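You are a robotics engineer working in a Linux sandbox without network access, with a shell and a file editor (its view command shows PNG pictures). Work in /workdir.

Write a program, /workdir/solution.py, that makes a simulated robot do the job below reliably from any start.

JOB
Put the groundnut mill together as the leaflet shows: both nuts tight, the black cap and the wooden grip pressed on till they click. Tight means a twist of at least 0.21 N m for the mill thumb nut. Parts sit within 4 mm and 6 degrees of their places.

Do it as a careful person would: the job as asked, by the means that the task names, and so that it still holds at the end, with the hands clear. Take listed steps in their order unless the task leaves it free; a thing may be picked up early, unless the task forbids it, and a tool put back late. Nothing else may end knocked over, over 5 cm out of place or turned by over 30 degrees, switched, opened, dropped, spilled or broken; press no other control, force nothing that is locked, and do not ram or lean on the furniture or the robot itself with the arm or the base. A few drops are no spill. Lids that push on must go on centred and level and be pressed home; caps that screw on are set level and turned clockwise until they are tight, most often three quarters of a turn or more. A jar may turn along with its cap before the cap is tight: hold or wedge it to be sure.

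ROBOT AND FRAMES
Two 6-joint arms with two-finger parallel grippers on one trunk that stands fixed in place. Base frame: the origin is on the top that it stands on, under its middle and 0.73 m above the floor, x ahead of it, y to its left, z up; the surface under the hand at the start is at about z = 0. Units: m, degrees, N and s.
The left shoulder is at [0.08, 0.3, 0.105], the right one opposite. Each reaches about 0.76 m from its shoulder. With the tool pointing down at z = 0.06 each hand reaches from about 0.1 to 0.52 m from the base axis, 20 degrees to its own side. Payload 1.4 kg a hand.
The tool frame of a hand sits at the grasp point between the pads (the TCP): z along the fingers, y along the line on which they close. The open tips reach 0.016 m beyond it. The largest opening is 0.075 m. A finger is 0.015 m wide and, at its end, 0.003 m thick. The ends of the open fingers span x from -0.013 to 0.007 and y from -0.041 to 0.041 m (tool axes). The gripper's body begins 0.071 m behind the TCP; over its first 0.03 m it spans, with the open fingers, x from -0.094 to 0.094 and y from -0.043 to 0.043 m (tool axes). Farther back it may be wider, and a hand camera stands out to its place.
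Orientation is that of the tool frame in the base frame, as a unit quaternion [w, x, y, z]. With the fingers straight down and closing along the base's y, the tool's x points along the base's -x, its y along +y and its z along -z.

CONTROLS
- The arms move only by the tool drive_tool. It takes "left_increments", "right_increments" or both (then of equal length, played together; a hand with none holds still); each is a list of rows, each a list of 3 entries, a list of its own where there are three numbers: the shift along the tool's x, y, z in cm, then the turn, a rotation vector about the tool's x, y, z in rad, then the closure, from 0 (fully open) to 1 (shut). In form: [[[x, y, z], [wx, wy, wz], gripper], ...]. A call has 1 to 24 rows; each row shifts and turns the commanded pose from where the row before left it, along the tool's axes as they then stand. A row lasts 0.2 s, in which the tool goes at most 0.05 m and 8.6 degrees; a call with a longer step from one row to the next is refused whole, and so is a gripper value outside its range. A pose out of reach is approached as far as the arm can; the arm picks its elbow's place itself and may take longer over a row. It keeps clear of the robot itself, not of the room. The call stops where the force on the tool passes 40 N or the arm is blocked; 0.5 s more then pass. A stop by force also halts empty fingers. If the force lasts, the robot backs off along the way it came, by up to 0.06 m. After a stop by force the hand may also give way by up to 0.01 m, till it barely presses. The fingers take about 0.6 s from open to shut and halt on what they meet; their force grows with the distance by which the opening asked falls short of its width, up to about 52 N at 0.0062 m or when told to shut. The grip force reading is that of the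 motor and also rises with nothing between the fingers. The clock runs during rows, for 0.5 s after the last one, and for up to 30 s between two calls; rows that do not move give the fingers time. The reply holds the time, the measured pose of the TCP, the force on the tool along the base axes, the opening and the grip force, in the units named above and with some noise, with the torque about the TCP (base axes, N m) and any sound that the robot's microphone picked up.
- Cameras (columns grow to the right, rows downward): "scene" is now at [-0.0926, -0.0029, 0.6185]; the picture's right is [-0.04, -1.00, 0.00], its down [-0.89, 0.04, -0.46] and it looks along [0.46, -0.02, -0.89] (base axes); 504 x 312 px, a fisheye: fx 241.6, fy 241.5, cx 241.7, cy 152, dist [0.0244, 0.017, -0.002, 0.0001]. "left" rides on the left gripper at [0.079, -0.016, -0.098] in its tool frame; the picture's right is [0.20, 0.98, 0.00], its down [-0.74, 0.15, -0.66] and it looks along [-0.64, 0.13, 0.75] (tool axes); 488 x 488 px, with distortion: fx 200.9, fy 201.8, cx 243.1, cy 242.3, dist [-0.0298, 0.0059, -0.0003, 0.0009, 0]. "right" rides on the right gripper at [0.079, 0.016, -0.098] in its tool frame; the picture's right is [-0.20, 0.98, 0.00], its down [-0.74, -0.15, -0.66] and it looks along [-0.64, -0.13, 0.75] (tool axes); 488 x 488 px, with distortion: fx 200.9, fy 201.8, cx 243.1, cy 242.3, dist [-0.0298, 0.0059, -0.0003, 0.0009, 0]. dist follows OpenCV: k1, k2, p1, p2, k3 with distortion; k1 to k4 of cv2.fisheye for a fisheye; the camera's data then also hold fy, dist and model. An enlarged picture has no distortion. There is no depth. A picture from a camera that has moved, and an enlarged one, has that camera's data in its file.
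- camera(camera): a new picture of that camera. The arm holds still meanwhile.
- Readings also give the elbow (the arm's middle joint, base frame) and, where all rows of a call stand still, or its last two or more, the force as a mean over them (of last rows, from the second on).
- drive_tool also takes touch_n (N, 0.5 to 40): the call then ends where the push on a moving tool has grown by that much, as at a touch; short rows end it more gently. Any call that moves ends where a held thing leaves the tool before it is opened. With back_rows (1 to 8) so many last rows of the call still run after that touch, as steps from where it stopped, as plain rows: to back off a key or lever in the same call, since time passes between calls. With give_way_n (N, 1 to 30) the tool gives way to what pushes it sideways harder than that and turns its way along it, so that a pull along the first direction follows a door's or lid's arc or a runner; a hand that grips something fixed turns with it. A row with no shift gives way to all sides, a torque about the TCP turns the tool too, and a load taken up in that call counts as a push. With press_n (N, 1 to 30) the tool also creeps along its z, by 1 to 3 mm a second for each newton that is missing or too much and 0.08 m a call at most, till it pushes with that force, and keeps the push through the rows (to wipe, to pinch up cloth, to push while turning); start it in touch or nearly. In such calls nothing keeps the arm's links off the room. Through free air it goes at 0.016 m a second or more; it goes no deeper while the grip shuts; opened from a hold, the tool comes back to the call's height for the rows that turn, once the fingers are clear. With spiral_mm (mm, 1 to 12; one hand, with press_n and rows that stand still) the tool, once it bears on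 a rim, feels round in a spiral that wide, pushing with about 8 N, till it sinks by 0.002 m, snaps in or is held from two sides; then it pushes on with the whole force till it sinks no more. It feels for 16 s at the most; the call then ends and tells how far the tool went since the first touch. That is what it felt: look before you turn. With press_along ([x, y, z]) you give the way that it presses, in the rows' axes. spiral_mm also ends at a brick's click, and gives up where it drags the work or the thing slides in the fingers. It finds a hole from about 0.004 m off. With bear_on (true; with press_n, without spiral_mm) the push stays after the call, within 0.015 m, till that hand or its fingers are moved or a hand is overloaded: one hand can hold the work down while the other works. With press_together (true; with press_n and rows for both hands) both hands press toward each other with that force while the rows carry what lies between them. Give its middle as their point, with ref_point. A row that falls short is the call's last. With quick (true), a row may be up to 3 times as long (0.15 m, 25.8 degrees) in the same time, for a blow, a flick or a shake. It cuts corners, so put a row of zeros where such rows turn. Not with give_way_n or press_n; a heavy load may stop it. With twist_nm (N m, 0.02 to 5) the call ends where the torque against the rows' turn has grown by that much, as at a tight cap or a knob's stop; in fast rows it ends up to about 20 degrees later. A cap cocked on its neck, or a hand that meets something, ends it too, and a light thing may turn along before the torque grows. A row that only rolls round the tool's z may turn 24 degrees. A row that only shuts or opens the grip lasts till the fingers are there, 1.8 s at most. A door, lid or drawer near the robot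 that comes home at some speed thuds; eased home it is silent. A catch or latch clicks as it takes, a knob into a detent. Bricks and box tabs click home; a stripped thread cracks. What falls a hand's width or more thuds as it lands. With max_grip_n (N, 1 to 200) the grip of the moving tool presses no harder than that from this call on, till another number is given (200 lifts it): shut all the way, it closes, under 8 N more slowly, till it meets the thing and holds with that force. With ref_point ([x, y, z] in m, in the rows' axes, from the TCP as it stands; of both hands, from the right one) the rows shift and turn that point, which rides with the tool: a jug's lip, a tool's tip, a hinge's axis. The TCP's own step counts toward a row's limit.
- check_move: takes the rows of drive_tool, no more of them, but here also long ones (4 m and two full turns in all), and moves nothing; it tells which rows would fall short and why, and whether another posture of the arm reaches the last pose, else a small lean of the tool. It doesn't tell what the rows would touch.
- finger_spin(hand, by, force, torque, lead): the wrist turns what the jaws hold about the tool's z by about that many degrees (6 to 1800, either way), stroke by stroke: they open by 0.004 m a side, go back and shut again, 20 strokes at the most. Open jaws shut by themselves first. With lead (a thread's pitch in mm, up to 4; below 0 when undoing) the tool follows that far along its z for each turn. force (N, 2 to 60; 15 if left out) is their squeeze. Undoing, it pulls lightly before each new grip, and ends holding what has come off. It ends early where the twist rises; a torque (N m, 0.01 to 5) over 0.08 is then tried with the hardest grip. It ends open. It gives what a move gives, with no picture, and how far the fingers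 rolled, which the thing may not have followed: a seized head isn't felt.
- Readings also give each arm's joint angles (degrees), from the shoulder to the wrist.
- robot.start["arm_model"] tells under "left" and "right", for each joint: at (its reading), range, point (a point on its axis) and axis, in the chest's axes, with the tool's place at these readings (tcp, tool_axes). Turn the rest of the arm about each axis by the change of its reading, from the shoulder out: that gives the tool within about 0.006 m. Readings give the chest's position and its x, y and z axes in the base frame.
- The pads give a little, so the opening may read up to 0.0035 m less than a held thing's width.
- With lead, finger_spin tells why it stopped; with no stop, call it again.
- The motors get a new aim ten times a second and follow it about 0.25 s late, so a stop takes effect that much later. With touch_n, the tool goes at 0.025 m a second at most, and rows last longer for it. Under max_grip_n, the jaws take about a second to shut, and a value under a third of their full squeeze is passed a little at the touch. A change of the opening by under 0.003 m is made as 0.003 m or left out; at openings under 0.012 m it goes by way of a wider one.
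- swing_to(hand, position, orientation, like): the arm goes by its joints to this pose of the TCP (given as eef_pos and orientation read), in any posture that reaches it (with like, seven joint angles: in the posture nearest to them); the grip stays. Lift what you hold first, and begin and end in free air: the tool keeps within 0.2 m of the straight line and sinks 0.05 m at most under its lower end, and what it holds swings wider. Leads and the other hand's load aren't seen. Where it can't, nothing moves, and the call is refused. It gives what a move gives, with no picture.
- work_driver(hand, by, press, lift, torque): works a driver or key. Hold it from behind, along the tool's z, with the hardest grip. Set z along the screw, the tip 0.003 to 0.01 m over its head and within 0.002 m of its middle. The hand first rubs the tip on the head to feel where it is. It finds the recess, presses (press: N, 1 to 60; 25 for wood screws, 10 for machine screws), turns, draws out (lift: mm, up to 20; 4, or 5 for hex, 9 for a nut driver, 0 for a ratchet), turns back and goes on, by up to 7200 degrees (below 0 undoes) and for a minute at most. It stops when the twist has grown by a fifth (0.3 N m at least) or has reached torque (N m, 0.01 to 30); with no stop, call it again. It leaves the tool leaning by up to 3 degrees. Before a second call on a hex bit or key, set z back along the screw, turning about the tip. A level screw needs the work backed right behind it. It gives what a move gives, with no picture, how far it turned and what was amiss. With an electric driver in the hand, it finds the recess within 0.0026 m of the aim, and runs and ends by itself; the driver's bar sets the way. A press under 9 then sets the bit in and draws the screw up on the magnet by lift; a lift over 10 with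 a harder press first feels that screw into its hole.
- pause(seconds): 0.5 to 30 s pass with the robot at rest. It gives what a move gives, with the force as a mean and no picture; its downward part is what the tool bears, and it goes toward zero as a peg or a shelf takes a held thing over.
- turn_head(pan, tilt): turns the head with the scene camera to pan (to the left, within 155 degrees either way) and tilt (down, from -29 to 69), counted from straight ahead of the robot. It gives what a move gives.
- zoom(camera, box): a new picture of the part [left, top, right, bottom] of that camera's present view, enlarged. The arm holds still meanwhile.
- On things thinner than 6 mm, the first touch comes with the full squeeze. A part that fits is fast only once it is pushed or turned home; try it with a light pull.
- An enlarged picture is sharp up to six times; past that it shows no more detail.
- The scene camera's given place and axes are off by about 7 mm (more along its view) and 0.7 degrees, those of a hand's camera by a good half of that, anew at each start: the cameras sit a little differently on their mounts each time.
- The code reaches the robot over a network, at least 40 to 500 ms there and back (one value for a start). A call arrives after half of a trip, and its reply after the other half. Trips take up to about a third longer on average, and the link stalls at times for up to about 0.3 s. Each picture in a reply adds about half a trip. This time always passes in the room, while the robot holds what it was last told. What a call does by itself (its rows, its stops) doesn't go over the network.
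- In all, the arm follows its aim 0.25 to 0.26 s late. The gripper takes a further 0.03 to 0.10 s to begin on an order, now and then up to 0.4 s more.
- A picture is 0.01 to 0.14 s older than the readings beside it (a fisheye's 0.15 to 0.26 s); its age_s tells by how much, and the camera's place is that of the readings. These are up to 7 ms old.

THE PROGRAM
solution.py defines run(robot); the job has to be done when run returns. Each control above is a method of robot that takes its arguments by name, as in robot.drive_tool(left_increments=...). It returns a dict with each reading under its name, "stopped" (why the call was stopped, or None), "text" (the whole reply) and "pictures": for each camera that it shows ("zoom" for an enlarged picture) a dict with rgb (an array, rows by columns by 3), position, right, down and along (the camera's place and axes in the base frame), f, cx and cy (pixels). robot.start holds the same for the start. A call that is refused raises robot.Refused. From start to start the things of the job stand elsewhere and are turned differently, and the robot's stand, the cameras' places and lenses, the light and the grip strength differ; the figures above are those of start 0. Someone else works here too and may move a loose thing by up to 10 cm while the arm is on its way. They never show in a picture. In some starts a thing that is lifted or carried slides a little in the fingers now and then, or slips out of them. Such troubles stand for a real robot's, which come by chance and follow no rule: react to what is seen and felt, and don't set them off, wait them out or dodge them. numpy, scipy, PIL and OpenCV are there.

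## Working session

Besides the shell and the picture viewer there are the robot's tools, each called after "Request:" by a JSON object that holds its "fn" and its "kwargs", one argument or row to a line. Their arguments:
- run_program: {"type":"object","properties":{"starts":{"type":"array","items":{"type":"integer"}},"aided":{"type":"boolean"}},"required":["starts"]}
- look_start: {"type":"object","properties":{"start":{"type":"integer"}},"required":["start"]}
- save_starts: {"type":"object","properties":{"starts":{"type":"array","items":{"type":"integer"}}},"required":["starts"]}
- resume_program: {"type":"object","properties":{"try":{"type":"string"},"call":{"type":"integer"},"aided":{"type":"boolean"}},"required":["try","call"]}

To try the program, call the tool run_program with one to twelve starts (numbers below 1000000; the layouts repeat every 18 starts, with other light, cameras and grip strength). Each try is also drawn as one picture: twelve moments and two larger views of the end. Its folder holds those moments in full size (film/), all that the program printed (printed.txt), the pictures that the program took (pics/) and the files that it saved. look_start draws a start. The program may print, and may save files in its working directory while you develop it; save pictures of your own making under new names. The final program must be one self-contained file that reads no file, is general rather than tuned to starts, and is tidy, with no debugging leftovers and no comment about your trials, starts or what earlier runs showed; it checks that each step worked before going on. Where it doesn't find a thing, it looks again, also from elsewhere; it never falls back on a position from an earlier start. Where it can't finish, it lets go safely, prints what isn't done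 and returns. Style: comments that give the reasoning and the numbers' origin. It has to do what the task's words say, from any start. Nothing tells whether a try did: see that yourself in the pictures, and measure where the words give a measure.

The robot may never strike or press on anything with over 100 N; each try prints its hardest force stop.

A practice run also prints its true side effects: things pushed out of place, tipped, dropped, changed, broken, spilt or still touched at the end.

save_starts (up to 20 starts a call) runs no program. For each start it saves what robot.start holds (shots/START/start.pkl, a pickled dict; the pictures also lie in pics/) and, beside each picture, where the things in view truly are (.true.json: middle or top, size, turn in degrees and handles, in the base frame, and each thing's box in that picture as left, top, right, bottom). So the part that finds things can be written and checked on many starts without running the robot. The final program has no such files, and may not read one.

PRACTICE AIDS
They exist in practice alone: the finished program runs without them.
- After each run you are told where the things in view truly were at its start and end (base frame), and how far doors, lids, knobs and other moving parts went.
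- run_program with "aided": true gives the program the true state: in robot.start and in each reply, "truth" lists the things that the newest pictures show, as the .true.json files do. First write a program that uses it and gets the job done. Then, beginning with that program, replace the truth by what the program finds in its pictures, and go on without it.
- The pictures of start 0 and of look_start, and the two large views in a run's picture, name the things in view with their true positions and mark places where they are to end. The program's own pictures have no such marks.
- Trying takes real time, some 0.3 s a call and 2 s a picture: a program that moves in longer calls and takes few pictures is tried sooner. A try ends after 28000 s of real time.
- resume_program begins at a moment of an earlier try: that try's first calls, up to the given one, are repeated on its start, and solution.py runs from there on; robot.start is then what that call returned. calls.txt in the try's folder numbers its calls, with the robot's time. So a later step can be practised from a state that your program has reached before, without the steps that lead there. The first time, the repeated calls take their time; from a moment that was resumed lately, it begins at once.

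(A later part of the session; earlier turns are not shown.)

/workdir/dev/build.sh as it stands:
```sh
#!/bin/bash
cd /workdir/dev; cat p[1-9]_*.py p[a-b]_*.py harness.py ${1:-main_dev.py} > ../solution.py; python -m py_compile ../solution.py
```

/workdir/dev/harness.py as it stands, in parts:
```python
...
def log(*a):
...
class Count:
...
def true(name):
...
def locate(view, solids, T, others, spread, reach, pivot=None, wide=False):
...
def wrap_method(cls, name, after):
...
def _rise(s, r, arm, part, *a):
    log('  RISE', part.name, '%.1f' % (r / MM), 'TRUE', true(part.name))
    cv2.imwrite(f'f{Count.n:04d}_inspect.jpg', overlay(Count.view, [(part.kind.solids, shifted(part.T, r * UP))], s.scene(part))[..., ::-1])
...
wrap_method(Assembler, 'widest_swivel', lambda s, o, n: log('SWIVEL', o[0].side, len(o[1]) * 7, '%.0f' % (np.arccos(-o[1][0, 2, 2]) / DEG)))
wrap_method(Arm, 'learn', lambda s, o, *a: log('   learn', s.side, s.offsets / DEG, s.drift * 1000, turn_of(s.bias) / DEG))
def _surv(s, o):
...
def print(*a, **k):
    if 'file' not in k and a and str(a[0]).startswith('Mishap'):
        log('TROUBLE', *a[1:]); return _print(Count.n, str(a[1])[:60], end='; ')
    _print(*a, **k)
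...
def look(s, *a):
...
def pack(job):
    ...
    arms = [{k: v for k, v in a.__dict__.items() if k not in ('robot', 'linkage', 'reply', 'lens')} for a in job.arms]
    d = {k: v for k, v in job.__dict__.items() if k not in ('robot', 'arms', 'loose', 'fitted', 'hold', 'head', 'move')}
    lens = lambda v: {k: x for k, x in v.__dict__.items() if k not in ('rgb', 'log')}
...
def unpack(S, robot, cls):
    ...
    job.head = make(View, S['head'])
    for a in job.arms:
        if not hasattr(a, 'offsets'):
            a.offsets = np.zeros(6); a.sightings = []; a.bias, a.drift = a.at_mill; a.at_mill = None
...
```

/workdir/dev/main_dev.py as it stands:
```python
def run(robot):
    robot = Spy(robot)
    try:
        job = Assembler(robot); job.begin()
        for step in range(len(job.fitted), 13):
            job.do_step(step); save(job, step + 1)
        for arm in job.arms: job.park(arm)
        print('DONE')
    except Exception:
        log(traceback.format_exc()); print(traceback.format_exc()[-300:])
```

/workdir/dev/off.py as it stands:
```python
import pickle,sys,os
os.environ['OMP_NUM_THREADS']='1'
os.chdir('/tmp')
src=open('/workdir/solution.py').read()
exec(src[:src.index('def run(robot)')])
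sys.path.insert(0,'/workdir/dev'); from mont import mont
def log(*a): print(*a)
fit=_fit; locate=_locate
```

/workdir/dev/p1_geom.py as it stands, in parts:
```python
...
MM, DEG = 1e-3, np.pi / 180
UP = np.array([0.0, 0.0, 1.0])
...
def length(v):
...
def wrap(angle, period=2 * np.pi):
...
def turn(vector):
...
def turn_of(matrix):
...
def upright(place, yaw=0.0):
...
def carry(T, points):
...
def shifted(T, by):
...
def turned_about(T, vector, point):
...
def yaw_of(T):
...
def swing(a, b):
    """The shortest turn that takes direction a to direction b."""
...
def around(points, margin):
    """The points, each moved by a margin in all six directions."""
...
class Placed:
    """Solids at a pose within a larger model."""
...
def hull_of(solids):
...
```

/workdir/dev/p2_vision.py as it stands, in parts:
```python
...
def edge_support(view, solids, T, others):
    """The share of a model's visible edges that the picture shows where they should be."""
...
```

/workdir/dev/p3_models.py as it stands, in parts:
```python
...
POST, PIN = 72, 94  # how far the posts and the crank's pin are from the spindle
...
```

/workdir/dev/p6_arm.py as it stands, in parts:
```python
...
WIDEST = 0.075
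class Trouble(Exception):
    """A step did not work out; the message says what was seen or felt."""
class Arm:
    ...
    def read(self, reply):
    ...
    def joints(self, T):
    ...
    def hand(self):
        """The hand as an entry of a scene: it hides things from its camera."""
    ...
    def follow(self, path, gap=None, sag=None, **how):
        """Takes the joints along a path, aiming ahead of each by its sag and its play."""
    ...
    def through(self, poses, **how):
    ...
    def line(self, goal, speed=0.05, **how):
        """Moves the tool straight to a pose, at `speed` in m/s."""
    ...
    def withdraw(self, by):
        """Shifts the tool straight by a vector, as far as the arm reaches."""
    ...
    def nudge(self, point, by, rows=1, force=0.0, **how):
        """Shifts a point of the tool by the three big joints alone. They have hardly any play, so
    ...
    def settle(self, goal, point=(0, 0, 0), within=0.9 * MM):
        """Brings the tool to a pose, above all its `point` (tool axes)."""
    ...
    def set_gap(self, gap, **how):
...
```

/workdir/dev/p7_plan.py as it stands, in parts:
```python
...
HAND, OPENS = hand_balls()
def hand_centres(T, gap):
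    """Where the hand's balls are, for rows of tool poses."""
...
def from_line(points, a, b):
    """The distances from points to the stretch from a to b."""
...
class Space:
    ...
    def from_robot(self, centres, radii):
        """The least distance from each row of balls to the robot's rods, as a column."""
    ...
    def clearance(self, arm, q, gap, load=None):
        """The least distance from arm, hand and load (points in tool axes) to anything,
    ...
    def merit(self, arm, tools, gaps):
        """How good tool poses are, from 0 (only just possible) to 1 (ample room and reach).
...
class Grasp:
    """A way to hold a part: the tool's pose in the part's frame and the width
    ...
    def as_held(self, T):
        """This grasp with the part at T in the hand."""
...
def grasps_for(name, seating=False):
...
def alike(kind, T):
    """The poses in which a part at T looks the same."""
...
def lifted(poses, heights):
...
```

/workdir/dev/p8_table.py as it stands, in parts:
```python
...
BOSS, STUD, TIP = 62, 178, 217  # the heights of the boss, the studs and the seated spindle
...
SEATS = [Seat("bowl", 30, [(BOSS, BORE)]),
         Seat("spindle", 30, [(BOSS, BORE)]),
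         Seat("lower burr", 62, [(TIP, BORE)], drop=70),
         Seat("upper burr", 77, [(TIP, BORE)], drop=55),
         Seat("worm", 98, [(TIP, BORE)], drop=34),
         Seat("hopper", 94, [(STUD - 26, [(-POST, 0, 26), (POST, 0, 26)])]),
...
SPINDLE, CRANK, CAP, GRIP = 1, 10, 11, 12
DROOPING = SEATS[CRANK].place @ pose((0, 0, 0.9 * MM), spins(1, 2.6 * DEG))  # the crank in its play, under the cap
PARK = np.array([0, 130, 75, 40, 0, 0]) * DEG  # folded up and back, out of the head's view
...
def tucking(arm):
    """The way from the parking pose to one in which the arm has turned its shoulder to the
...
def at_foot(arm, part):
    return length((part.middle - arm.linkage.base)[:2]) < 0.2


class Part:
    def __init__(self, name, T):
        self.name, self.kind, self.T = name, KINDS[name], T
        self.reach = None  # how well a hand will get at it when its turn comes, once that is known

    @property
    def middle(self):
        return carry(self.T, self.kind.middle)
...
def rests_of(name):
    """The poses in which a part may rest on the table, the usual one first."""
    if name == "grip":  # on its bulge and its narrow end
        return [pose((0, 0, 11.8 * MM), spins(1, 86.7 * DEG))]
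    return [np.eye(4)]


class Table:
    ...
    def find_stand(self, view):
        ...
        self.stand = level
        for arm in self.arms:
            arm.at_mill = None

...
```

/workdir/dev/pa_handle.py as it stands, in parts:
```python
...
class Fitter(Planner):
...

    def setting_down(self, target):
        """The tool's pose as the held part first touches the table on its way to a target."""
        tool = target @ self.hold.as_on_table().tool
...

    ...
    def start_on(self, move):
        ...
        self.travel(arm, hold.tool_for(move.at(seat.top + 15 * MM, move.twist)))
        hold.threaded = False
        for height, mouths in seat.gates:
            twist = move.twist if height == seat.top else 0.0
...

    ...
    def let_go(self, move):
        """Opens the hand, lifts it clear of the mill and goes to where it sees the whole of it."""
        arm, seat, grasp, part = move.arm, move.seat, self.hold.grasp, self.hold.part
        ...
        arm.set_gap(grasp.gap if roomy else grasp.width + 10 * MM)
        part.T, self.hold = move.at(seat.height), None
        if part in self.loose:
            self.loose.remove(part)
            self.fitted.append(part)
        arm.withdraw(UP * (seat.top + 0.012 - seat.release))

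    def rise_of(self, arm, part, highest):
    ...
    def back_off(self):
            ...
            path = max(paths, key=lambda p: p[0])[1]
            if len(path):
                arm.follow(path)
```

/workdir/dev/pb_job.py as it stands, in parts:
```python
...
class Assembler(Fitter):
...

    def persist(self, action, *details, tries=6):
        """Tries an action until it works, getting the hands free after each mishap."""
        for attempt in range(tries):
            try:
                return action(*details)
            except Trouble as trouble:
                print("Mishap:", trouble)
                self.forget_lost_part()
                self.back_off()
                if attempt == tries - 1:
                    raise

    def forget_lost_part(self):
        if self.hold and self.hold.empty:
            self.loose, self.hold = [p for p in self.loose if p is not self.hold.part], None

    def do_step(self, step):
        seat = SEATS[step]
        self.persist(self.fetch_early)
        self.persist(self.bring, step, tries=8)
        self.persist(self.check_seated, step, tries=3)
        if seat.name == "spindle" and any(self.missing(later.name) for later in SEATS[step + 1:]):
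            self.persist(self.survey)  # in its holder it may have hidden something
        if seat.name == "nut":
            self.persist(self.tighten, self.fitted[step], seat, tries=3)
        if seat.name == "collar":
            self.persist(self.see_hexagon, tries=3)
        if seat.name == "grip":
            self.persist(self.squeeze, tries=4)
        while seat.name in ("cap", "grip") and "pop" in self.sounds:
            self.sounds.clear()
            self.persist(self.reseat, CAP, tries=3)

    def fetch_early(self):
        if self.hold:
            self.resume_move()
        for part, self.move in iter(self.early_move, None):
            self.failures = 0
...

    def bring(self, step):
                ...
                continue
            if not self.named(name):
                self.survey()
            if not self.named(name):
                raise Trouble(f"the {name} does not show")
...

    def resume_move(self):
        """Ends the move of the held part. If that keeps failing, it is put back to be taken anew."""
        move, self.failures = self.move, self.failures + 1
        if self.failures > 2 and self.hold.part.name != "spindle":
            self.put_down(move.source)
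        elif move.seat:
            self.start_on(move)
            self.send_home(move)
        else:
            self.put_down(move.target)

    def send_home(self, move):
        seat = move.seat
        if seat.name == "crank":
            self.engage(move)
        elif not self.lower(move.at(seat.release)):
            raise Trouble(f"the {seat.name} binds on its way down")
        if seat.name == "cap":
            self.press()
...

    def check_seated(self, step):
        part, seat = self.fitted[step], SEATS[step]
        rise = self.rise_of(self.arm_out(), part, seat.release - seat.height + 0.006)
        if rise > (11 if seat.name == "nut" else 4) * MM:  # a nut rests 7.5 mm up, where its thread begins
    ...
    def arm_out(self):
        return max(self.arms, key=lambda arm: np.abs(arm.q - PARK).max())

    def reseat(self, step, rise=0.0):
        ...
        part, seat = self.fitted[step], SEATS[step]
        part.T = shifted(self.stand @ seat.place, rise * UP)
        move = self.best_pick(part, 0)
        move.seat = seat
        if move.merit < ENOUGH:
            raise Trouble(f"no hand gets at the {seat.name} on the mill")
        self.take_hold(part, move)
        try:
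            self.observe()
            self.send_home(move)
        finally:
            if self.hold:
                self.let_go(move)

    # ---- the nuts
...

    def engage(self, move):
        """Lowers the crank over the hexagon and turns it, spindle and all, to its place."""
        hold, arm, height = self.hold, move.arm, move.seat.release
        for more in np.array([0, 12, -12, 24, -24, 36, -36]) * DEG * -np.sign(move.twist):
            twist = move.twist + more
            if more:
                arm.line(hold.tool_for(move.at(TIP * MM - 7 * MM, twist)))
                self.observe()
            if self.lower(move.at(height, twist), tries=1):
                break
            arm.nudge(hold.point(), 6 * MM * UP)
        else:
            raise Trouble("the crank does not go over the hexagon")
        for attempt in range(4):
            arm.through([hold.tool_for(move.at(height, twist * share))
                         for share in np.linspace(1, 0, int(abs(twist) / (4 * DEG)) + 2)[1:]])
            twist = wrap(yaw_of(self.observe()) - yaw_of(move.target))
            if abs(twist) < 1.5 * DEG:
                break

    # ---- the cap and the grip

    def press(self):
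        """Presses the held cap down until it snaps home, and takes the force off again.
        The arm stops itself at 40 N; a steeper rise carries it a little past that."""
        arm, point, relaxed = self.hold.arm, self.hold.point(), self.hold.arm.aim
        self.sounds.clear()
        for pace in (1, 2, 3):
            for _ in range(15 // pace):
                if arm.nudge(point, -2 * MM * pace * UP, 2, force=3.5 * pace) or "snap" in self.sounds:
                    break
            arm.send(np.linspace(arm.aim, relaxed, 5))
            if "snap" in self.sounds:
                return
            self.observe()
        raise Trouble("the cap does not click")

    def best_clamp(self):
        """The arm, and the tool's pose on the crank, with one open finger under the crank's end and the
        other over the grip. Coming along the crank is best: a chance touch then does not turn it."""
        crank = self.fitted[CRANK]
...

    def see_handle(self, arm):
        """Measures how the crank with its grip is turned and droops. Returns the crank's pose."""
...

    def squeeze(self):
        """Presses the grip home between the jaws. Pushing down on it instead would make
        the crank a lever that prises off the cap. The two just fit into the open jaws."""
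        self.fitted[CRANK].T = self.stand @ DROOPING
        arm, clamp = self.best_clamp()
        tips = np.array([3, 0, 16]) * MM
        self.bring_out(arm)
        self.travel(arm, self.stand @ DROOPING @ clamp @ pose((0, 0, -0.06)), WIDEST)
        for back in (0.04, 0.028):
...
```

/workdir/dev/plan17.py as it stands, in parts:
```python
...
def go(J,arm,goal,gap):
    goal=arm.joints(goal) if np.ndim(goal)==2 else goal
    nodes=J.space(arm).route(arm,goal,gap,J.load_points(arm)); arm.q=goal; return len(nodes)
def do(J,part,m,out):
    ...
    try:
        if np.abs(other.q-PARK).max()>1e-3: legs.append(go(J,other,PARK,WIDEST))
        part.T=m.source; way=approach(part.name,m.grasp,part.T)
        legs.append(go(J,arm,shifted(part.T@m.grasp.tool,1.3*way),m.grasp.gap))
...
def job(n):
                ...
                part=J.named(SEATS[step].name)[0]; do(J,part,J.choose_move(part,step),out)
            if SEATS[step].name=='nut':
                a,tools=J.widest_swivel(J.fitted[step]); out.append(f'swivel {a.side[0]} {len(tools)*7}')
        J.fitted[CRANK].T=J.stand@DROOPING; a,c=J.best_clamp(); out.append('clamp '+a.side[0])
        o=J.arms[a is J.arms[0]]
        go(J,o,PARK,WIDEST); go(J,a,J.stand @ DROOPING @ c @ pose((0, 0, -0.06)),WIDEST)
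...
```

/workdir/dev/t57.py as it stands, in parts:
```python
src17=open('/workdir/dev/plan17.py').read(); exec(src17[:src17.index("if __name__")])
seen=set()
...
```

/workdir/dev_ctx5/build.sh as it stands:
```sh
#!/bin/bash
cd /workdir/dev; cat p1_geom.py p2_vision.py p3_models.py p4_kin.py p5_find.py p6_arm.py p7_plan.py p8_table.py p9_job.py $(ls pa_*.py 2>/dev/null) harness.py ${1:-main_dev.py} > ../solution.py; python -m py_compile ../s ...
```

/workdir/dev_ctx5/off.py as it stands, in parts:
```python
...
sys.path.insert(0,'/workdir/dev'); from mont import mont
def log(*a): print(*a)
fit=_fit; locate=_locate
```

```bash
cd /workdir/dev; python - <<'EOF'
def sub(f,a,b,n=1):
    s=open(f).read(); assert s.count(a)>=1,(f,a[:60]); open(f,'w').write(s.replace(a,b,n))
def between(f,a,b,new):
    s=open(f).read(); i=s.index(a); j=s.index(b,i) if b else len(s); open(f,'w').write(s[:i]+new+s[j:])
f='pa_handle.py'
sub(f,'''        hold.threaded = False
''','')
sub(f,'''        part.T, self.hold = move.at(seat.height), None
        if part in self.loose:
            self.loose.remove(part)
            self.fitted.append(part)
        arm.withdraw(UP * (seat.top + 0.012 - seat.release))
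''','''        part.fall = max(self.hold.pose[2, 3], seat.release) - seat.height
        part.T, self.hold = move.at(seat.height), None
        if part in self.loose:
            self.loose.remove(part)
            self.fitted.append(part)
        arm.withdraw(UP * max(seat.top + 0.012 - seat.height - part.fall, 0.02))
''')
sub(f,'''"""Opens the hand, lifts it clear of the mill and goes to where it sees the whole of it."""''','''"""Opens the hand and lifts it clear of the mill."""''')
sub(f,'''            if len(path):
                arm.follow(path)''','''            if len(path):
                arm.follow(path)
        if self.hold:
            self.hold.threaded = False''')
sub(f,'''        for arm in self.arms:
            load, space, paths''','''        for arm in (arm for arm in self.arms if not is_parked(arm) and self.stand is not None):
            load, space, paths''')
sub(f,'''    def setting_down(self, target):
''','''    def set_aside(self, *wished):
        """Sets the held part down at the first of some poses that the hand can bring it to, or else on any free spot."""
        hold = self.hold
        space, grasps = self.space(hold.arm), [hold.as_on_table()]
        for T in list(wished) + self.free_spots(hold.part, wished[-1]):
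            (merit,), (target,) = self.pick_merits(space, hold.arm, hold.part.name, T, grasps)
            if merit > -0.1:
                return self.put_down(target)
        raise Trouble(f"there is nowhere to put the {hold.part.name} down")

    def setting_down(self, target):
''')
sub('p8_table.py','''        self.reach = None  # how well a hand will get at it when its turn comes, once that is known
''','''        self.reach = None  # how well a hand will get at it when its turn comes, once that is known
        self.fall = 0.0  # how far above its seat it left the fingers
        self.clicked = False
''')
f='pb_job.py'
between(f,'    def persist(','    def fetch_early(','''    def persist(self, action, *details, tries=6):
        """Tries an action until it works, getting the hands free after each mishap."""
        for attempt in range(tries):
            try:
                return action(*details)
            except Exception as trouble:  # a refused call or a fit gone astray is met in the same way
                print("Mishap:", trouble)
                self.forget_lost_part()
                self.back_off()
                if attempt == tries - 1:
                    raise

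    def forget_lost_part(self):
        """A part that slips out on its peg slides down it; any other has to be looked for."""
        if self.hold and self.hold.empty and self.hold.threaded:
            self.let_go(self.move)
        elif self.hold and self.hold.empty:
            self.loose, self.hold = [p for p in self.loose if p is not self.hold.part], None

    def do_step(self, step):
        seat = SEATS[step]
        self.persist(self.fetch_early)
        self.persist(self.bring, step, tries=10)
        self.persist(self.check_seated, step, tries=4)
        if seat.name == "spindle" and any(self.missing(later.name) for later in SEATS[step + 1:]):
            self.persist(self.survey)  # in its holder it may have hidden something
        if seat.name == "nut":
            self.persist(self.tighten, self.fitted[step], seat, tries=3)
        if seat.name == "collar":
            self.persist(self.see_hexagon, tries=3)
        if seat.name == "grip":
            self.persist(self.squeeze, tries=4)
            self.persist(self.turn_crank, tries=3)
        if step >= CAP:
            self.persist(self.check_cap, tries=3)

''')
sub(f,'''            if not self.named(name):
                self.survey()
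''','''            if name == "grip":
                self.turn_crank()
            if not self.named(name):
                self.survey()
''')
between(f,'    def resume_move(','    def send_home(','''    def resume_move(self):
        """Ends the move of the held part, planned anew from how it now sits in the fingers. If it cannot
        get to its seat so, or that keeps failing, it is set down to be taken anew; the spindle would topple."""
        hold, move, self.failures = self.hold, self.move, self.failures + 1
        if not move.seat:
            return self.set_aside(*[move.target, move.source][self.failures > 2:])
        (merit,), (move.target,), (move.twist,) = self.seat_merits(
            self.space(hold.arm), hold.arm, move.seat, [hold.grasp.as_held(hold.T)])
        if hold.part.name != "spindle" and (merit < -0.1 or self.failures > 2):
            return self.set_aside(move.source)
        try:
            self.start_on(move)
            self.send_home(move)
        except Trouble:
            self.mishaps.append((hold.arm, hold.tool_for(move.at(move.seat.top + 9 * MM, move.twist))))
            raise

''')
sub(f,'seat.release - seat.height + 0.006)','part.fall + 0.006)')
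sub(f,'''        return max(self.arms, key=lambda arm: np.abs(arm.q - PARK).max())
''','''        """The arm that is out; one is brought out if both are parked."""
        arm = min(self.arms, key=is_parked)
        if is_parked(arm) or arm.at_mill is None:
            self.bring_out(arm)
        return arm
''')
sub(f,'''        part.T = shifted(self.stand @ seat.place, rise * UP)
        move = self.best_pick(part, 0)
        move.seat = seat
        if move.merit < ENOUGH:
            raise Trouble(f"no hand gets at the {seat.name} on the mill")
        self.take_hold(part, move)
        try:
            self.observe()
            self.send_home(move)
        finally:
            if self.hold:
                self.let_go(move)
''','''        home, part.T = part.T, shifted(part.T, rise * UP)
        move = self.best_pick(part, 0)
        move.seat = seat
        try:
            if move.merit < ENOUGH:
                raise Trouble(f"no hand gets at the {seat.name} on the mill")
            self.take_hold(part, move)
            self.hold.threaded = True
            self.observe()
            self.send_home(move)
        finally:
            if self.hold:
                self.let_go(move)
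            part.T = home
''')
between(f,'    def engage(','    def press(','''    def engage(self, move):
        """Lowers the crank over the hexagon, feeling for it to either side if it does not go at once."""
        hold, arm = self.hold, move.arm
        for twist in np.array([0, 8, -8, 16, -16, 24, -24]) * DEG:
            if twist:
                arm.line(hold.tool_for(move.at(TIP * MM - 7 * MM, twist)))
                self.observe()
            if self.lower(move.at(move.seat.release, twist), tries=1):
                move.target = upright(move.target[:3, 3], yaw_of(hold.pose))
                return
            arm.nudge(hold.point(), 6 * MM * UP)
        raise Trouble("the crank does not go over the hexagon")

    @property
    def astray(self):
        """How far the crank is turned from its place."""
        return wrap(yaw_of(self.fitted[CRANK].T) - yaw_of(self.stand @ DROOPING))

    def see_handle(self, arm):
        """Measures how the crank, with its grip if that is on, is turned and droops. Returns its pose."""
        crank, grips = self.fitted[CRANK], self.fitted[GRIP:]
        handle = crank.kind.solids + [Placed(grip.kind.solids, ON_PIN) for grip in grips]
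        self.get_bearings(arm)
        for turns in ((0, -6, 6), range(-180, 180, 8)):
            starts = [crank.T] + [self.stand @ upright((0, 0, 0), self.astray + a * DEG) @ DROOPING for a in turns]
            view = arm.look(around(np.vstack([carry(T, hull_of(handle[2:])) for T in starts]), 0.012))
            T, support = max((locate(view, handle, start, self.scene(crank, *grips) + [arm.hand()],
                                     (2 * MM, np.array([1, 1, 3]) * DEG), 6 * MM, np.zeros(3))
                              for start in starts), key=lambda f: f[1])
            if support > 0.38:
                crank.T = T
                for grip in grips:
                    grip.T = T @ ON_PIN
                return T
        raise Trouble("the crank does not show")

    def best_fork(self, height, width):
        """The arm and the tool poses that lead the crank's end farthest towards its place, with the
        fingers at `height` on either side of it. They need not turn with it within 50 degrees."""
        crank, best = self.fitted[CRANK], (0, None, None)
        # It trails the fingers by its play of 2 mm, so they go that much farther.
        yaws = yaw_of(crank.T) - np.linspace(0, self.astray + np.sign(self.astray) * 2 / PIN,
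                                             int(abs(self.astray) / (4 * DEG)) + 2)
        ends = [carry(turned_about(crank.T, (yaw - yaws[0]) * UP, crank.T[:3, 3]), [PIN * MM, 0, height * MM]) for yaw in yaws]
        for arm in self.arms:
            space = self.space(arm, [crank] + self.fitted[GRIP:])
            for heading, tilt in np.ndindex(24, 5):
                fork = Grasp((0, 0, 0), 15 * heading, 22 + 8 * tilt, width, floor=-12)
                tools, square = np.array([shifted(fork.tool, end) for end in ends]), np.abs(np.cos(yaws - 15 * heading * DEG))
                merits = np.where(square > 0.64, space.merit(arm, lifted(tools, [0, 0.03]), fork.gap).min(1), 0)
                count = np.argmin(np.r_[merits, 0] > ENOUGH)
                if count > 1:
                    worth = count + 0.4 * merits[:count].min() + 0.4 * square[count - 1] + 0.1 * (not is_parked(arm)) - fork.cost
                    best = max(best, (worth, arm, tools[:count]), key=lambda b: b[0])
        if best[1] is None:
            raise Trouble("no hand gets at the crank's end")
        return best[1:]

    def turn_crank(self):
        """Turns the crank to its place. Its pin, or the grip's bulge, rides loosely between
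        the fingers: squeezed, it would make the crank a lever that prises off the cap."""
        height, width = (57, 28.4) if self.fitted[GRIP:] else (32, 8)
        for stroke in range(6):
            arm = self.arm_out()
            self.vantage(arm, 0.02)
            self.see_handle(arm)
            if abs(self.astray) < 2.5 * DEG:
                return
            arm, tools = self.best_fork(height, width)
            self.bring_out(arm)
            self.travel(arm, shifted(tools[0], 0.035 * UP), (width + 22) * MM)
            for above in (0.018, 0.0):
                self.get_bearings(arm)
                arm.settle(shifted(tools[0], above * UP))
            self.get_bearings(arm)
            arm.settle(tools[0])
            arm.through(tools[1:], gap=(width + 4.5) * MM, touch_n=20)
            hub = self.fitted[CRANK].T[:3, 3]
            angle = turn_of(pose(axes=turn(swing(*((T[:3, 3] - hub) * [1, 1, 0] for T in (tools[0], arm.tool))))))[2]
            for part in self.fitted[CRANK::2]:
                part.T = turned_about(part.T, angle * UP, hub)
            arm.set_gap((width + 22) * MM)
            arm.withdraw(0.035 * UP)
        raise Trouble("the crank does not stay in its place")

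    # ---- the cap and the grip

    def check_cap(self):
        """Presses the cap on anew if it has not clicked, or has been heard to pop off since."""
        cap = self.fitted[CAP]
        cap.clicked &= "pop" not in self.sounds
        if not cap.clicked:
            self.reseat(CAP)

''')
sub(f,'''            angle = turn_of(pose(axes=turn(swing(*((T[:3, 3] - hub) * [1, 1, 0] for T in (tools[0], arm.tool))))))[2]
            for part in self.fitted[CRANK::2]:
                part.T = turned_about(part.T, angle * UP, hub)
''','''            turned = swing(*((T[:3, 3] - hub) * [1, 1, 0] for T in (tools[0], arm.tool)))
            for part in [self.fitted[CRANK]] + self.fitted[GRIP:]:
                part.T = turned_about(part.T, turned, hub)
''')
sub(f,'''            if "snap" in self.sounds:
                return
            self.observe()
''','''            if "snap" in self.sounds:
                self.hold.part.clicked = True
                return
            self.observe()
''')
s=open(f).read(); i=s.rindex('    def see_handle('); j=s.index('    def squeeze('); open(f,'w').write(s[:i]+s[j:])
sub(f,'''        self.fitted[CRANK].T = self.stand @ DROOPING
        arm, clamp = self.best_clamp()
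''','''        self.turn_crank()
        arm, clamp = self.best_clamp()
''')
sub(f,"self.travel(arm, self.stand @ DROOPING @ clamp @","self.travel(arm, self.fitted[CRANK].T @ clamp @")
# harness
f='harness.py'
sub(f,"        log('TROUBLE', *a[1:]); return","        log('TROUBLE', *a[1:], '' if isinstance(a[1], Trouble) else traceback.format_exc()); return")
sub(f,"log('  RISE', part.name, '%.1f' % (r / MM), 'TRUE', true(part.name))","log('  RISE', part.name, '%.1f' % (r / MM), 'sup %.2f' % edge_support(Count.view, part.kind.solids, shifted(part.T, r * UP), s.scene(part) + [arm.hand()]), 'TRUE', true(part.name))")
sub(f,"    for a in job.arms:\n        if not hasattr(a, 'offsets'):","    job.mishaps = []\n    for p in job.fitted: p.clicked = True\n    for a in job.arms:\n        if not hasattr(a, 'offsets'):")
sub(f,"'hold', 'head', 'move')","'hold', 'head', 'move', 'mishaps')")
sub(f,"wrap_method(Arm, 'learn'","wrap_method(Assembler, 'best_fork', lambda s, o, *a: log('FORK', o[0].side, len(o[1]), 'astray %.0f' % (s.astray / DEG), 'head %.0f tilt %.0f' % (np.arctan2(-o[1][0][0, 1], o[1][0][1, 1]) / DEG, np.arccos(-o[1][0][2, 2]) / DEG)))\nwrap_method(Arm, 'learn'")
sub('main_dev.py',"log(traceback.format_exc()); print(traceback.format_exc()[-300:])","log(traceback.format_exc()); print('FAILED at', len(job.fitted))")
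f='plan17.py'
sub(f,'''        if np.abs(other.q-PARK).max()>1e-3: legs.append(go(J,other,PARK,WIDEST))
''','''        if not is_parked(other): legs.append(go(J,other,PARK,WIDEST))
        if at_foot(other,part): other.q=tucking(other)[-1]; legs.append(' TUCK')
''')
sub(f,"    goal=arm.joints(goal) if","    if is_tucked(arm): arm.q=PARK.copy()\n    goal=arm.joints(goal) if")
sub(f,"            if SEATS[step].name=='nut':","""            if step==CAP:
                while abs(J.astray)>2.5*DEG:
                    a,tools=J.best_fork(32,8); out.append('fork %s %.0f %s'%(a.side[0],J.astray/DEG,f(tools[0])))
                    hub=J.fitted[CRANK].T[:3,3]; J.fitted[CRANK].T=turned_about(J.fitted[CRANK].T,swing(*((T[:3,3]-hub)*[1,1,0] for T in tools[[0,-1]])),hub)
            if step==9: J.fitted[1].T=upright(J.fitted[1].T[:3,3],np.random.default_rng(n).uniform(0,1.05))
            if SEATS[step].name=='nut':""")
sub(f,"        o=J.arms[a is J.arms[0]]","        J.fitted[CRANK].T=turned_about(J.fitted[CRANK].T,0.1*UP,J.stand[:3,3]); b,tools=J.best_fork(57,28.4); out.append('gripfork '+b.side[0]+f(tools[0]))\n        o=J.arms[a is J.arms[0]]")
sub(f,"""out.append(f"{part.name[:7]}:{arm.side[0]}{'' if m.seat else '>'+str(np.round(m.target[:2,3]*1000).astype(int))} {m.merit:.2f}\"""","""if m.merit<0.35 or not m.seat or part.name in('grip','spindle') or any(isinstance(l,str) for l in legs): out.append(f"{part.name[:7]}:{arm.side[0]}{'' if m.seat else '>'}{' '+f(m.target@m.grasp.tool) if m.seat and part.name in('grip','spindle') else ''} {m.merit:.2f}\"""")
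EOF
./build.sh && time python plan17.py 2>&1 | grep -v "SURVEY\|TRUTH\|^\[" | sed 's/missing \[\] | //' | cut -c1-420
```

```text
SWIVEL left 119 30
SWIVEL right 105 30
FORK right 23 astray -112 head 15 tilt 46
FORK left 9 astray -31 head -75 tilt 46
FORK left 2 astray 3 head -75 tilt 46
FORK right 3 astray 6 head 60 tilt 38
0 cpu 30 missing ['grip'] | spindle:r h51 t28 0.98 | hopper:r 0.82 TUCK | swivel l 119 | swivel r 105 | collar:l 0.51 TUCK | fork r -112 h15 t46 | fork l -31 h-75 t46 | fork l 3 h-75 t46 | grip:r h161 t50 0.48 | clamp r | gripfork rh60 t38
SWIVEL left 119 30
SWIVEL right 105 30
FORK right 3 astray 6 head 60 tilt 38
1 cpu 31 spindle:r h50 t28 0.98 | lower b:l 0.95 TUCK | upper b:r 0.94 TUCK | nut:r> 1.26 | swivel l 119 | swivel r 105 | cap:l 0.77 TUCK | grip:r h0 t90 0.73 | clamp r | gripfork rh60 t38
SWIVEL left 119 30
SWIVEL left 91 30
3 cpu 29 spindle:r h50 t45 0.90 | bridge:r> 0.90 TUCK | swivel l 119 | swivel l 91 | FAIL oose_move(part,step),out)
                                                 ~~~~~~~~~~~~~^^^^^^^^^^^
  File "<string>", line 1699, in choose_move
Trouble: no arm can bring the crank from where it lies

SWIVEL left 105 30
SWIVEL left 77 30
FORK left 13 astray 46 head -75 tilt 54
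FORK left 3 astray -5 head -75 tilt 46
FORK left 3 astray 6 head -75 tilt 54
2 cpu 44 spindle:r h50 t34 0.95 | swivel l 105 | swivel l 77 | fork l 46 h-75 t54 | fork l -5 h-75 t46 | grip:l h-160 t75 -0.17 TUCK | clamp r | gripfork lh-75 t54
SWIVEL left 119 30
SWIVEL right 105 30
FORK right 23 astray 147 head 15 tilt 54
FORK left 15 astray 53 head -75 tilt 54
FORK left 3 astray -5 head -75 tilt 46
FORK right 3 astray 6 head 60 tilt 38
4 cpu 38 spindle:r h50 t28 0.98 | bridge:r 0.63 TUCK | swivel l 119 | swivel r 105 | crank:r 0.33 | cap:l 0.81 TUCK | fork r 147 h15 t54 | fork l 53 h-75 t54 | fork l -5 h-75 t46 | grip:r h-0 t98 0.64 | clamp r | gripfork rh60 t38
SWIVEL left 105 30
SWIVEL right 77 30
FORK right 16 astray -58 head 75 tilt 46
FORK left 3 astray 6 head -75 tilt 54
6 cpu 28 spindle:r h50 t39 0.92 | swivel l 105 | swivel r 77 | fork r -58 h75 t46 | grip:l h-160 t66 0.55 | clamp r | gripfork lh-75 t54
SWIVEL left 119 30
SWIVEL right 91 30
FORK left 3 astray 8 head -75 tilt 46
FORK right 3 astray 6 head 75 tilt 46
7 cpu 31 spindle:r h50 t34 0.95 | swivel l 119 | swivel r 91 | fork l 8 h-75 t46 | grip:r h-0 t82 0.72 | clamp r | gripfork rh75 t46
SWIVEL left 105 30
SWIVEL left 63 30
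FORK left 14 astray 49 head -60 tilt 54
FORK left 3 astray -5 head -75 tilt 46
FORK right 3 astray 6 head 60 tilt 46
8 cpu 38 EARLY | worm:l> 0.98 | spindle:r h50 t39 0.92 | bridge:r> 0.93 | swivel l 105 | swivel l 63 | crank:l 0.12 | fork l 49 h-60 t54 | fork l -5 h-75 t46 | grip:r h-80 t66 0.39 | clamp r | gripfork rh60 t46
SWIVEL left 119 30
SWIVEL right 105 30
FORK right 7 astray 22 head 75 tilt 46
FORK right 3 astray 6 head 60 tilt 38
9 cpu 28 spindle:r h50 t28 0.98 | lower b:l 0.94 TUCK | swivel l 119 | swivel r 105 | fork r 22 h75 t46 | grip:r h30 t82 0.77 | clamp r | gripfork rh60 t38
SWIVEL left 105 30
SWIVEL right 91 30
FORK right 7 astray -21 head 75 tilt 46
FORK right 3 astray 6 head 60 tilt 46
11 cpu 29 spindle:r h39 t34 0.95 | lower b:l 0.95 TUCK | upper b:l 0.91 TUCK | hopper:r 0.82 TUCK | swivel l 105 | swivel r 91 | crank:l> 0.47 | fork r -21 h75 t46 | grip:r h29 t58 0.86 | clamp r | gripfork rh60 t46
SWIVEL left 119 30
SWIVEL left 119 30
FORK left 22 astray -93 head 30 tilt 54
FORK left 5 astray -16 head -60 tilt 46
FORK left 3 astray 6 head -60 tilt 46
10 cpu 50 spindle:l h-10 t45 0.89 | upper b:r> 1.33 TUCK | bridge:l> 0.37 | bridge:l 0.18 | swivel l 119 | swivel l 119 | fork l -93 h30 t54 | fork l -16 h-60 t46 | grip:l h0 t90 0.18 | clamp r | gripfork lh-60 t46
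SWIVEL left 119 30
SWIVEL left 77 30
FORK left 13 astray 44 head -75 tilt 54
FORK left 3 astray -5 head -75 tilt 46
FORK right 3 astray 6 head 75 tilt 46
12 cpu 30 spindle:r h51 t39 0.93 | hopper:r 0.67 TUCK | nut:r> 1.34 | swivel l 119 | swivel l 77 | fork l 44 h-75 t54 | fork l -5 h-75 t46 | grip:r h1 t58 0.79 | clamp r | gripfork rh75 t46
SWIVEL left 119 30
SWIVEL left 91 30
FORK left 7 astray 22 head -75 tilt 54
FORK left 2 astray -3 head -60 tilt 38
FORK left 3 astray 6 head -75 tilt 54
13 cpu 32 spindle:r h50 t45 0.90 | swivel l 119 | swivel l 91 | collar:r> 0.91 | crank:l 0.11 | fork l 22 h-75 t54 | fork l -3 h-60 t38 | grip:l h-0 t98 0.65 | clamp r | gripfork lh-75 t54
14 cpu 28 EARLY | crank:l> 0.49 (5s) | spindle:l h-0 t39 0.92 | FAIL move(part,step),out)
                                                 ~~~~~~~~~~~~~^^^^^^^^^^^
  File "<string>", line 1699, in choose_move
Trouble: no arm can bring the lower burr from where it lies

SWIVEL left 119 30
SWIVEL left 77 30
FORK left 14 astray -48 head -90 tilt 54
FORK left 3 astray 4 head -75 tilt 46
FORK right 3 astray 6 head 75 tilt 46
15 cpu 36 spindle:r h50 t39 0.92 | upper b:l 0.92 TUCK | hopper:r 0.82 TUCK | nut:r> 1.37 | swivel l 119 | swivel l 77 | crank:l> 0.41 | fork l -48 h-90 t54 | fork l 4 h-75 t46 | grip:r h-0 t82 0.72 | clamp r | gripfork rh75 t46
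SWIVEL left 119 30
SWIVEL left 119 30
FORK left 17 astray 64 head -60 tilt 54
FORK left 3 astray -6 head -60 tilt 46
FORK left 3 astray 6 head -60 tilt 46
16 cpu 39 spindle:l h-10 t28 0.98 | worm:r> 0.91 TUCK | hopper:l> 1.08 | hopper:l 0.88 TUCK | bridge:l 0.32 | nut:r> 1.37 TUCK | swivel l 119 | swivel l 119 | crank:l> 0.41 | fork l 64 h-60 t54 | fork l -6 h-60 t46 | grip:l h0 t90 0.70 | clamp r | gripfork lh-60 t46
SWIVEL left 105 30
SWIVEL right 91 30
FORK left 7 astray 22 head -75 tilt 54
FORK left 2 astray -3 head -75 tilt 46
FORK right 3 astray 6 head 75 tilt 46
17 cpu 27 spindle:r h49 t34 0.95 | worm:l 0.65 TUCK | swivel l 105 | swivel r 91 | fork l 22 h-75 t54 | fork l -3 h-75 t46 | grip:r h-1 t74 0.74 | clamp r | gripfork rh75 t46
real	4m50.869s
user	9m21.427s
sys	0m8.005s
```

```bash
cd /workdir/dev; sed -i 's/\[:2\]) < 0.2$/[:2]) < 0.15/' p8_table.py; sed -i "s/^def log(\*a): print(\*a)/def log(*a): pass/" off.py; ./build.sh; cat > t57.py <<'EOF'
exec(open('/workdir/dev/plan17.py').read().split("if __name__")[0])
J=make(14); p=J.named('lower burr')[0]; arm=J.arms[1]; sp=J.space(arm,[p]); G=grasps_for(p.name)
print(p.middle, [(q.name,np.round(q.middle*1000)) for q in J.loose if length(q.middle-p.middle)<0.2])
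rows=[]
for g in G:
  for T in alike(p.kind,p.T):
    tool=T@g.tool; way=approach(p.name,g,p.T); tools=np.array([shifted(tool,w) for w in (0*way,0.6*way,1.3*way,0.058*UP)]); q=arm.joints(tools)
    if arm.linkage.slack(q).min()>0:
        rows.append((round(sp.merit(arm,tools,g.gap).min(),2),f(tool),np.round(arm.linkage.slack(q)/DEG),np.round(sp.clearance(arm,q,g.gap)*1000),np.round(sp.from_robot(hand_centres(arm.linkage.tool(q),WIDEST),HAND[:,3])[:,0]*1000)))
for r in sorted(rows,key=lambda r:-r[0])[:6]: print(*r)
for n,name,step in ((3,'crank',10),(2,'grip',12),(13,'crank',10),(8,'crank',10)):
    J=make(n); p=J.named(name)[0]; print(n,name,np.round(p.middle*1000),'yaw %.0f'%(yaw_of(p.T)/DEG),'axis',p.T[:3,2],'stand',J.stand[:2,3],[(q.name,np.round(q.middle[:2]*1000)) for q in J.loose if length(q.middle-p.middle)<0.13 and q is not p])
    G=grasps_for(name)
    for arm in J.arms:
      for st in (0,step):
        m,S=J.pick_merits(J.space_at(arm,p,st),arm,name,p.T,G); i=np.argsort(-m)[:3]
        print('  ',arm.side,st,[(round(float(m[k]),2),int(G[k].point[0]*1000),f(S[k]@G[k].tool)) for k in i])
EOF
python t57.py
```

```text
[0.16 0.3  0.01] [('bridge', array([253., 186.,   7.])), ('lower burr', array([161., 297.,   7.])), ('worm', array([299., 315.,  17.]))]
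-0.35 h110 t43 [25. 21. 17. 12.] [-0.  3.  4.  5.] [-0.  5.  8. 10.]
-0.37 h100 t43 [31. 28. 24. 20.] [-0.  2.  3.  5.] [-1.  3.  6. 10.]
-0.41 h100 t39 [21. 17. 12.  6.] [-1.  1.  2.  5.] [-1.  2.  5. 10.]
-0.43 h90 t39 [25. 21. 17. 11.] [-1.  0.  2.  4.] [-2.  1.  4.  7.]
-0.46 h90 t43 [34. 31. 28. 24.] [-1.  0.  2.  4.] [-2.  1.  5.  7.]
-0.67 h80 t39 [26. 23. 18. 13.] [-3. -1. -0.  1.] [-6. -3. -0.  2.]
3 crank [528.  49.  21.] yaw 73 axis [0. 0. 1.] stand [0.42 0.11] []
   left 0 [(-0.11, 0, 'h-83 t34'), (-0.25, 0, 'h-83 t39'), (-0.76, 0, 'h-83 t43')]
   left 10 [(-0.89, 0, 'h-83 t39'), (-0.97, 0, 'h97 t15'), (-1.11, 0, 'h-83 t34')]
   right 0 [(0.06, 0, 'h49 t28'), (-0.17, 0, 'h49 t34'), (-0.6, 0, 'h49 t39')]
   right 10 [(0.06, 0, 'h49 t28'), (-0.17, 0, 'h49 t34'), (-0.6, 0, 'h49 t39')]
2 grip [  87. -143.   13.] yaw -180 axis [-1.   -0.    0.06] stand [0.4  0.06] []
   left 0 [(0.61, 0, 'h20 t19'), (0.59, 0, 'h20 t27'), (0.57, 0, 'h21 t17')]
   left 12 [(0.61, 0, 'h20 t19'), (0.59, 0, 'h20 t27'), (0.57, 0, 'h21 t17')]
   right 0 [(0.58, 0, 'h20 t19'), (0.48, 0, 'h21 t11'), (0.42, 0, 'h20 t11')]
   right 12 [(0.58, 0, 'h20 t19'), (0.48, 0, 'h21 t11'), (0.42, 0, 'h20 t11')]
13 crank [566. 157.  20.] yaw -85 axis [-0.  0.  1.] stand [0.41 0.11] []
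   left 0 [(0.91, 0, 'h-61 t28'), (0.91, 0, 'h-61 t34'), (0.41, 0, 'h-61 t39')]
   left 10 [(0.91, 0, 'h-61 t43'), (0.91, 0, 'h-61 t39'), (0.91, 0, 'h-61 t28')]
   right 0 [(-6.07, 0, 'h71 t15'), (-6.07, 0, 'h71 t43'), (-6.07, 0, 'h71 t39')]
   right 10 [(-6.07, 0, 'h71 t15'), (-6.07, 0, 'h71 t43'), (-6.07, 0, 'h71 t39')]
8 crank [556.  92.  20.] yaw -88 axis [-0.  0.  1.] stand [0.41 0.07] [('worm', array([507.,  45.]))]
   left 0 [(0.92, 0, 'h-64 t34'), (0.92, 0, 'h-64 t28'), (0.45, 0, 'h-64 t39')]
   left 10 [(0.92, 0, 'h-64 t43'), (0.92, 0, 'h-64 t39'), (0.92, 0, 'h-64 t34')]
   right 0 [(-6.07, 0, 'h68 t15'), (-6.07, 0, 'h68 t43'), (-6.07, 0, 'h68 t39')]
   right 10 [(-6.07, 0, 'h68 t15'), (-6.07, 0, 'h68 t43'), (-6.07, 0, 'h68 t39')]
```

```bash
cd /workdir/dev; W=150 ./lg 033_start2 778 805 "travel|   sag|learn|get_bear" | grep -v "^\[[0-9]*\] drive.* o 75" | head -30; W=150 ./lg 033_start3 530 560 "  drive|travel|   sag|learn|get_bear" | head -14
cat > t58.py <<'EOF'
exec(open('/workdir/dev/plan17.py').read().split("if __name__")[0])
J=make(14); p=J.named('lower burr')[0]; arm=J.arms[1]; sp=J.space(arm,[p]); G=grasps_for(p.name)
for g in G[-3:]:
  for T in alike(p.kind,p.T):
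    tool=T@g.tool; way=approach(p.name,g,p.T); tools=np.array([shifted(tool,w) for w in (0*way,1.3*way)]); q=arm.joints(tools)
    if arm.linkage.slack(q).min()>-0.1 and g is G[-1]:
        c=hand_centres(arm.linkage.tool(q),WIDEST)[0]
        print(f(tool),np.round(arm.linkage.slack(q)/DEG),np.round(sp.clearance(arm,q,g.gap)*1000),[int(((from_line(c,a,b)-HAND[:,3]).min()-r)*1000) for a,b,r in sp.rods], HAND[np.argmin(from_line(c,*sp.rods[-2][:2])-HAND[:,3]),:3]*1000, HAND[np.argmin(from_line(c,*sp.rods[-1][:2])-HAND[:,3]),:3]*1000)
print([ (np.round(a*1000),np.round(b*1000),r) for a,b,r in sp.rods[-2:]])
print([t for t in pickle.load(open('/workdir/runs/033_start14/'+sorted(x for x in os.listdir('/workdir/runs/033_start14') if x.startswith('head'))[0],'rb'))['truth'] if 'lower' in t['name']])
EOF
python t58.py
```

```text
[778] RISE cap 0.9 TRUE [407, 70, 216] yaw -99 tilt 1
[778] #### saved 12 cpu 117
[778] === TAKE grip left merit 0.38 at [ 87.08 -143.08 13.42] head -179 tilt 11 -> head -20 tilt 90 pt [ 0. 0. 20.] twist 0 SEAT
[779] drive l 24 [192.8 -87.6 109.5] F [-2 6 -1] M [0.06 0.02 0.05] o 42.8 g 0 
[780] drive l 8 [ 115.6 -118. 71.7] F [-1 8 -2] M [0.02 0.05 0.04] o 42.8 g 0 
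[781] sight grip sup 0.82 d [-6.01 -6.19 7.76] r [-0.01 0.7 0.36]
[782] drive l 4 [ 104.4 -118.9 54.2] F [-1 0 2] M [ 0.06 -0.05 -0.06] o 42.8 g 0 
[783] drive l 2 [ 107.2 -118.8 53.2] F [-1 1 2] M [ 0.07 -0.03 -0.07] o 42.8 g 0 
[784] sight grip sup 0.79 d [ 0.74 0.73 -0.29] r [-0.01 0.74 0.08]
[785] drive l 4 {'touch_n': 25} [ 107.7 -117.5 23.5] F [-1 0 3] M [ 0.09 -0.04 0.08] o 42.8 g 0 
[786] sight grip sup 0.73 d [-0.56 -0.15 -0.74] r [ 0.01 -0.33 0.08]
[787] drive l 2 [ 109. -117.8 20.3] F [-1 7 0] M [0.03 0.01 0.06] o 42.8 g 0 
[788] drive l 2 [ 108.3 -117.8 20.4] F [-1 6 0] M [0.03 0.02 0. ] o 42.8 g 0 
[789] drive l 2 [ 108. -121.8 21.5] F [ 0 8 -1] M [-0.05 -0.04 0.05] o 42.8 g 0 
[790] drive l 2 [ 108.8 -119.6 20.1] F [ 1 -7 4] M [ 0.1 -0.01 0.05] o 42.6 g 0 
[791] drive l 1 [ 108.2 -118.9 19.6] F [1 0 0] M [-0.01 -0.04 0.07] o 23.0 g 56 
[792] drive l 7 [ 108.5 -112.2 74.7] F [ 0 0 -4] M [-0.01 -0.03 0.06] o 23.0 g 56 
[793] see_hold grip sup 0.69 d [-1.27 0.08 -1.16] r [-0. -0.55 0.04]
[794] drive l 24 [341.5 -55.3 197.4] F [ 3 -6 2] M [ 0.11 0. -0.1 ] o 23.0 g 56 
[795] drive l 14 [415.3 -11.9 248.5] F [-4 5 -2] M [0.15 0.06 0.05] o 23.0 g 56 
[797] see_hold grip sup 0.67 d [-0.16 -0.22 0.52] r [-0. -0.09 0.44]
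[797] OBS grip [-36.26 -89.99 243.8 ] lean [-9.81 -1.83] yaw -20.0 TRUE [409, -19, 271] yaw 178 tilt 1
[798] drive l 6 [451.7 -12.7 240.7] F [-6 4 -3] M [ 0. -0.1 0.01] o 23.0 g 56 
[799] drive l 2 [452.2 -13.6 240.1] F [-6 4 -3] M [-0.03 -0.12 0.03] o 23.0 g 57 
[803] TROUBLE the left hand's camera does not make out the stand
[804] drive l 3 [452.8 -14.5 258.2] F [ 0 0 -5] M [ 0. -0.11 0.04] o 23.0 g 56 
[805] drive l 24 [334.4 145.4 172.4] F [0 1 0] M [-0.11 0.01 0.06] o 21.6 g 56 
[531] RISE collar 0.1 TRUE [403, 120, 175] yaw 119 tilt 0
[532] HEX 52 [404, 120, 124] yaw -67 tilt 1
[532] #### saved 10 cpu 90
[532] === TAKE crank left merit 0.68 at [527.45 48.83 20.5 ] head -67 tilt 28 -> head 10 tilt 28 pt [94. 0. 29.] twist 0 [300.57 26.58]
[534] sight crank sup 0.63 d [-1.43 -6.83 -0.84] r [-0. 1.22 0.1 ]
[536] sight crank sup 0.57 d [ 0.42 -0.03 0.93] r [-0.28 -0.42 -0.12]
[538] sight crank sup 0.63 d [-1.82 0.01 0.5 ] r [-0.12 -0.26 -0.15]
[545] see_hold crank sup 0.65 d [ 1.34 0.46 -1.94] r [-0.28 -0.13 -0.26]
[548] see_hold crank sup 0.59 d [ 0.27 -0.32 -0.36] r [-0.48 -0.47 0.39]
[551] see_hold crank sup 0.60 d [-0.1 0.01 0.15] r [-0.19 -0.06 -0.05]
[553] === TAKE crank left merit 0.47 at [260. 50. 20.5] head -130 tilt 34 -> head -10 tilt 34 pt [94. 0. 29.] twist -37 SEAT
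[556] sight crank sup 0.67 d [-6.18 -9.11 -0.37] r [ 0.24 0.26 -0.29]
[559] sight crank sup 0.62 d [-1.31 -0.02 1.09] r [-0.48 0.49 -0.66]
h40 t43 [13.  1.] [-30. -30.] [123, 146, -11, -4, 134, 388, -40, 355] [  84.   16. -111.] [  84.  -16. -111.]
h50 t43 [24. 16.] [-20. -14.] [115, 140, -4, 7, 140, 392, -31, 340] [  84.   16. -111.] [  84.  -16. -111.]
h60 t43 [30. 23.] [-7. -8.] [115, 141, -3, 8, 146, 397, -14, 329] [ -4.   12.5 -59. ] [  84.  -16. -111.]
h70 t43 [34. 27.] [-6. -4.] [114, 140, -2, 9, 153, 403, -11, 324] [ -4.   12.5 -59. ] [  84.  -16. -111.]
h80 t43 [35. 29.] [-4. -0.] [120, 146, -1, 10, 161, 409, -7, 325] [ -4.   12.5 -59. ] [  84.   16. -111.]
h90 t43 [34. 28.] [-1.  2.] [132, 159, 0, 11, 168, 416, -2, 325] [ -3.   10.5 -40. ] [  84.   16. -111.]
h100 t43 [31. 24.] [-0.  3.] [150, 178, 0, 10, 175, 422, 4, 330] [ -3.   10.5 -40. ] [  84.   16. -111.]
h110 t43 [25. 17.] [-0.  4.] [172, 200, 0, 10, 182, 428, 8, 342] [-35.    7.5 -24. ] [  84.   16. -111.]
h120 t43 [14.  3.] [1. 6.] [196, 224, 2, 13, 188, 434, 11, 358] [-35.    7.5 -24. ] [  84.   16. -111.]
[(array([ 60., 230.,  39.]), array([ 60., 370.,  39.]), 0.044), (array([  60., -370.,   39.]), array([  60., -230.,   39.]), 0.044)]
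[{'name': 'lower burr', 'centre': [0.164, 0.291, 0.008], 'size': [0.056, 0.056, 0.015], 'yaw': 143.0, 'tilt': 0, 'foot_top_z': [0.0, 0.015]}]
```

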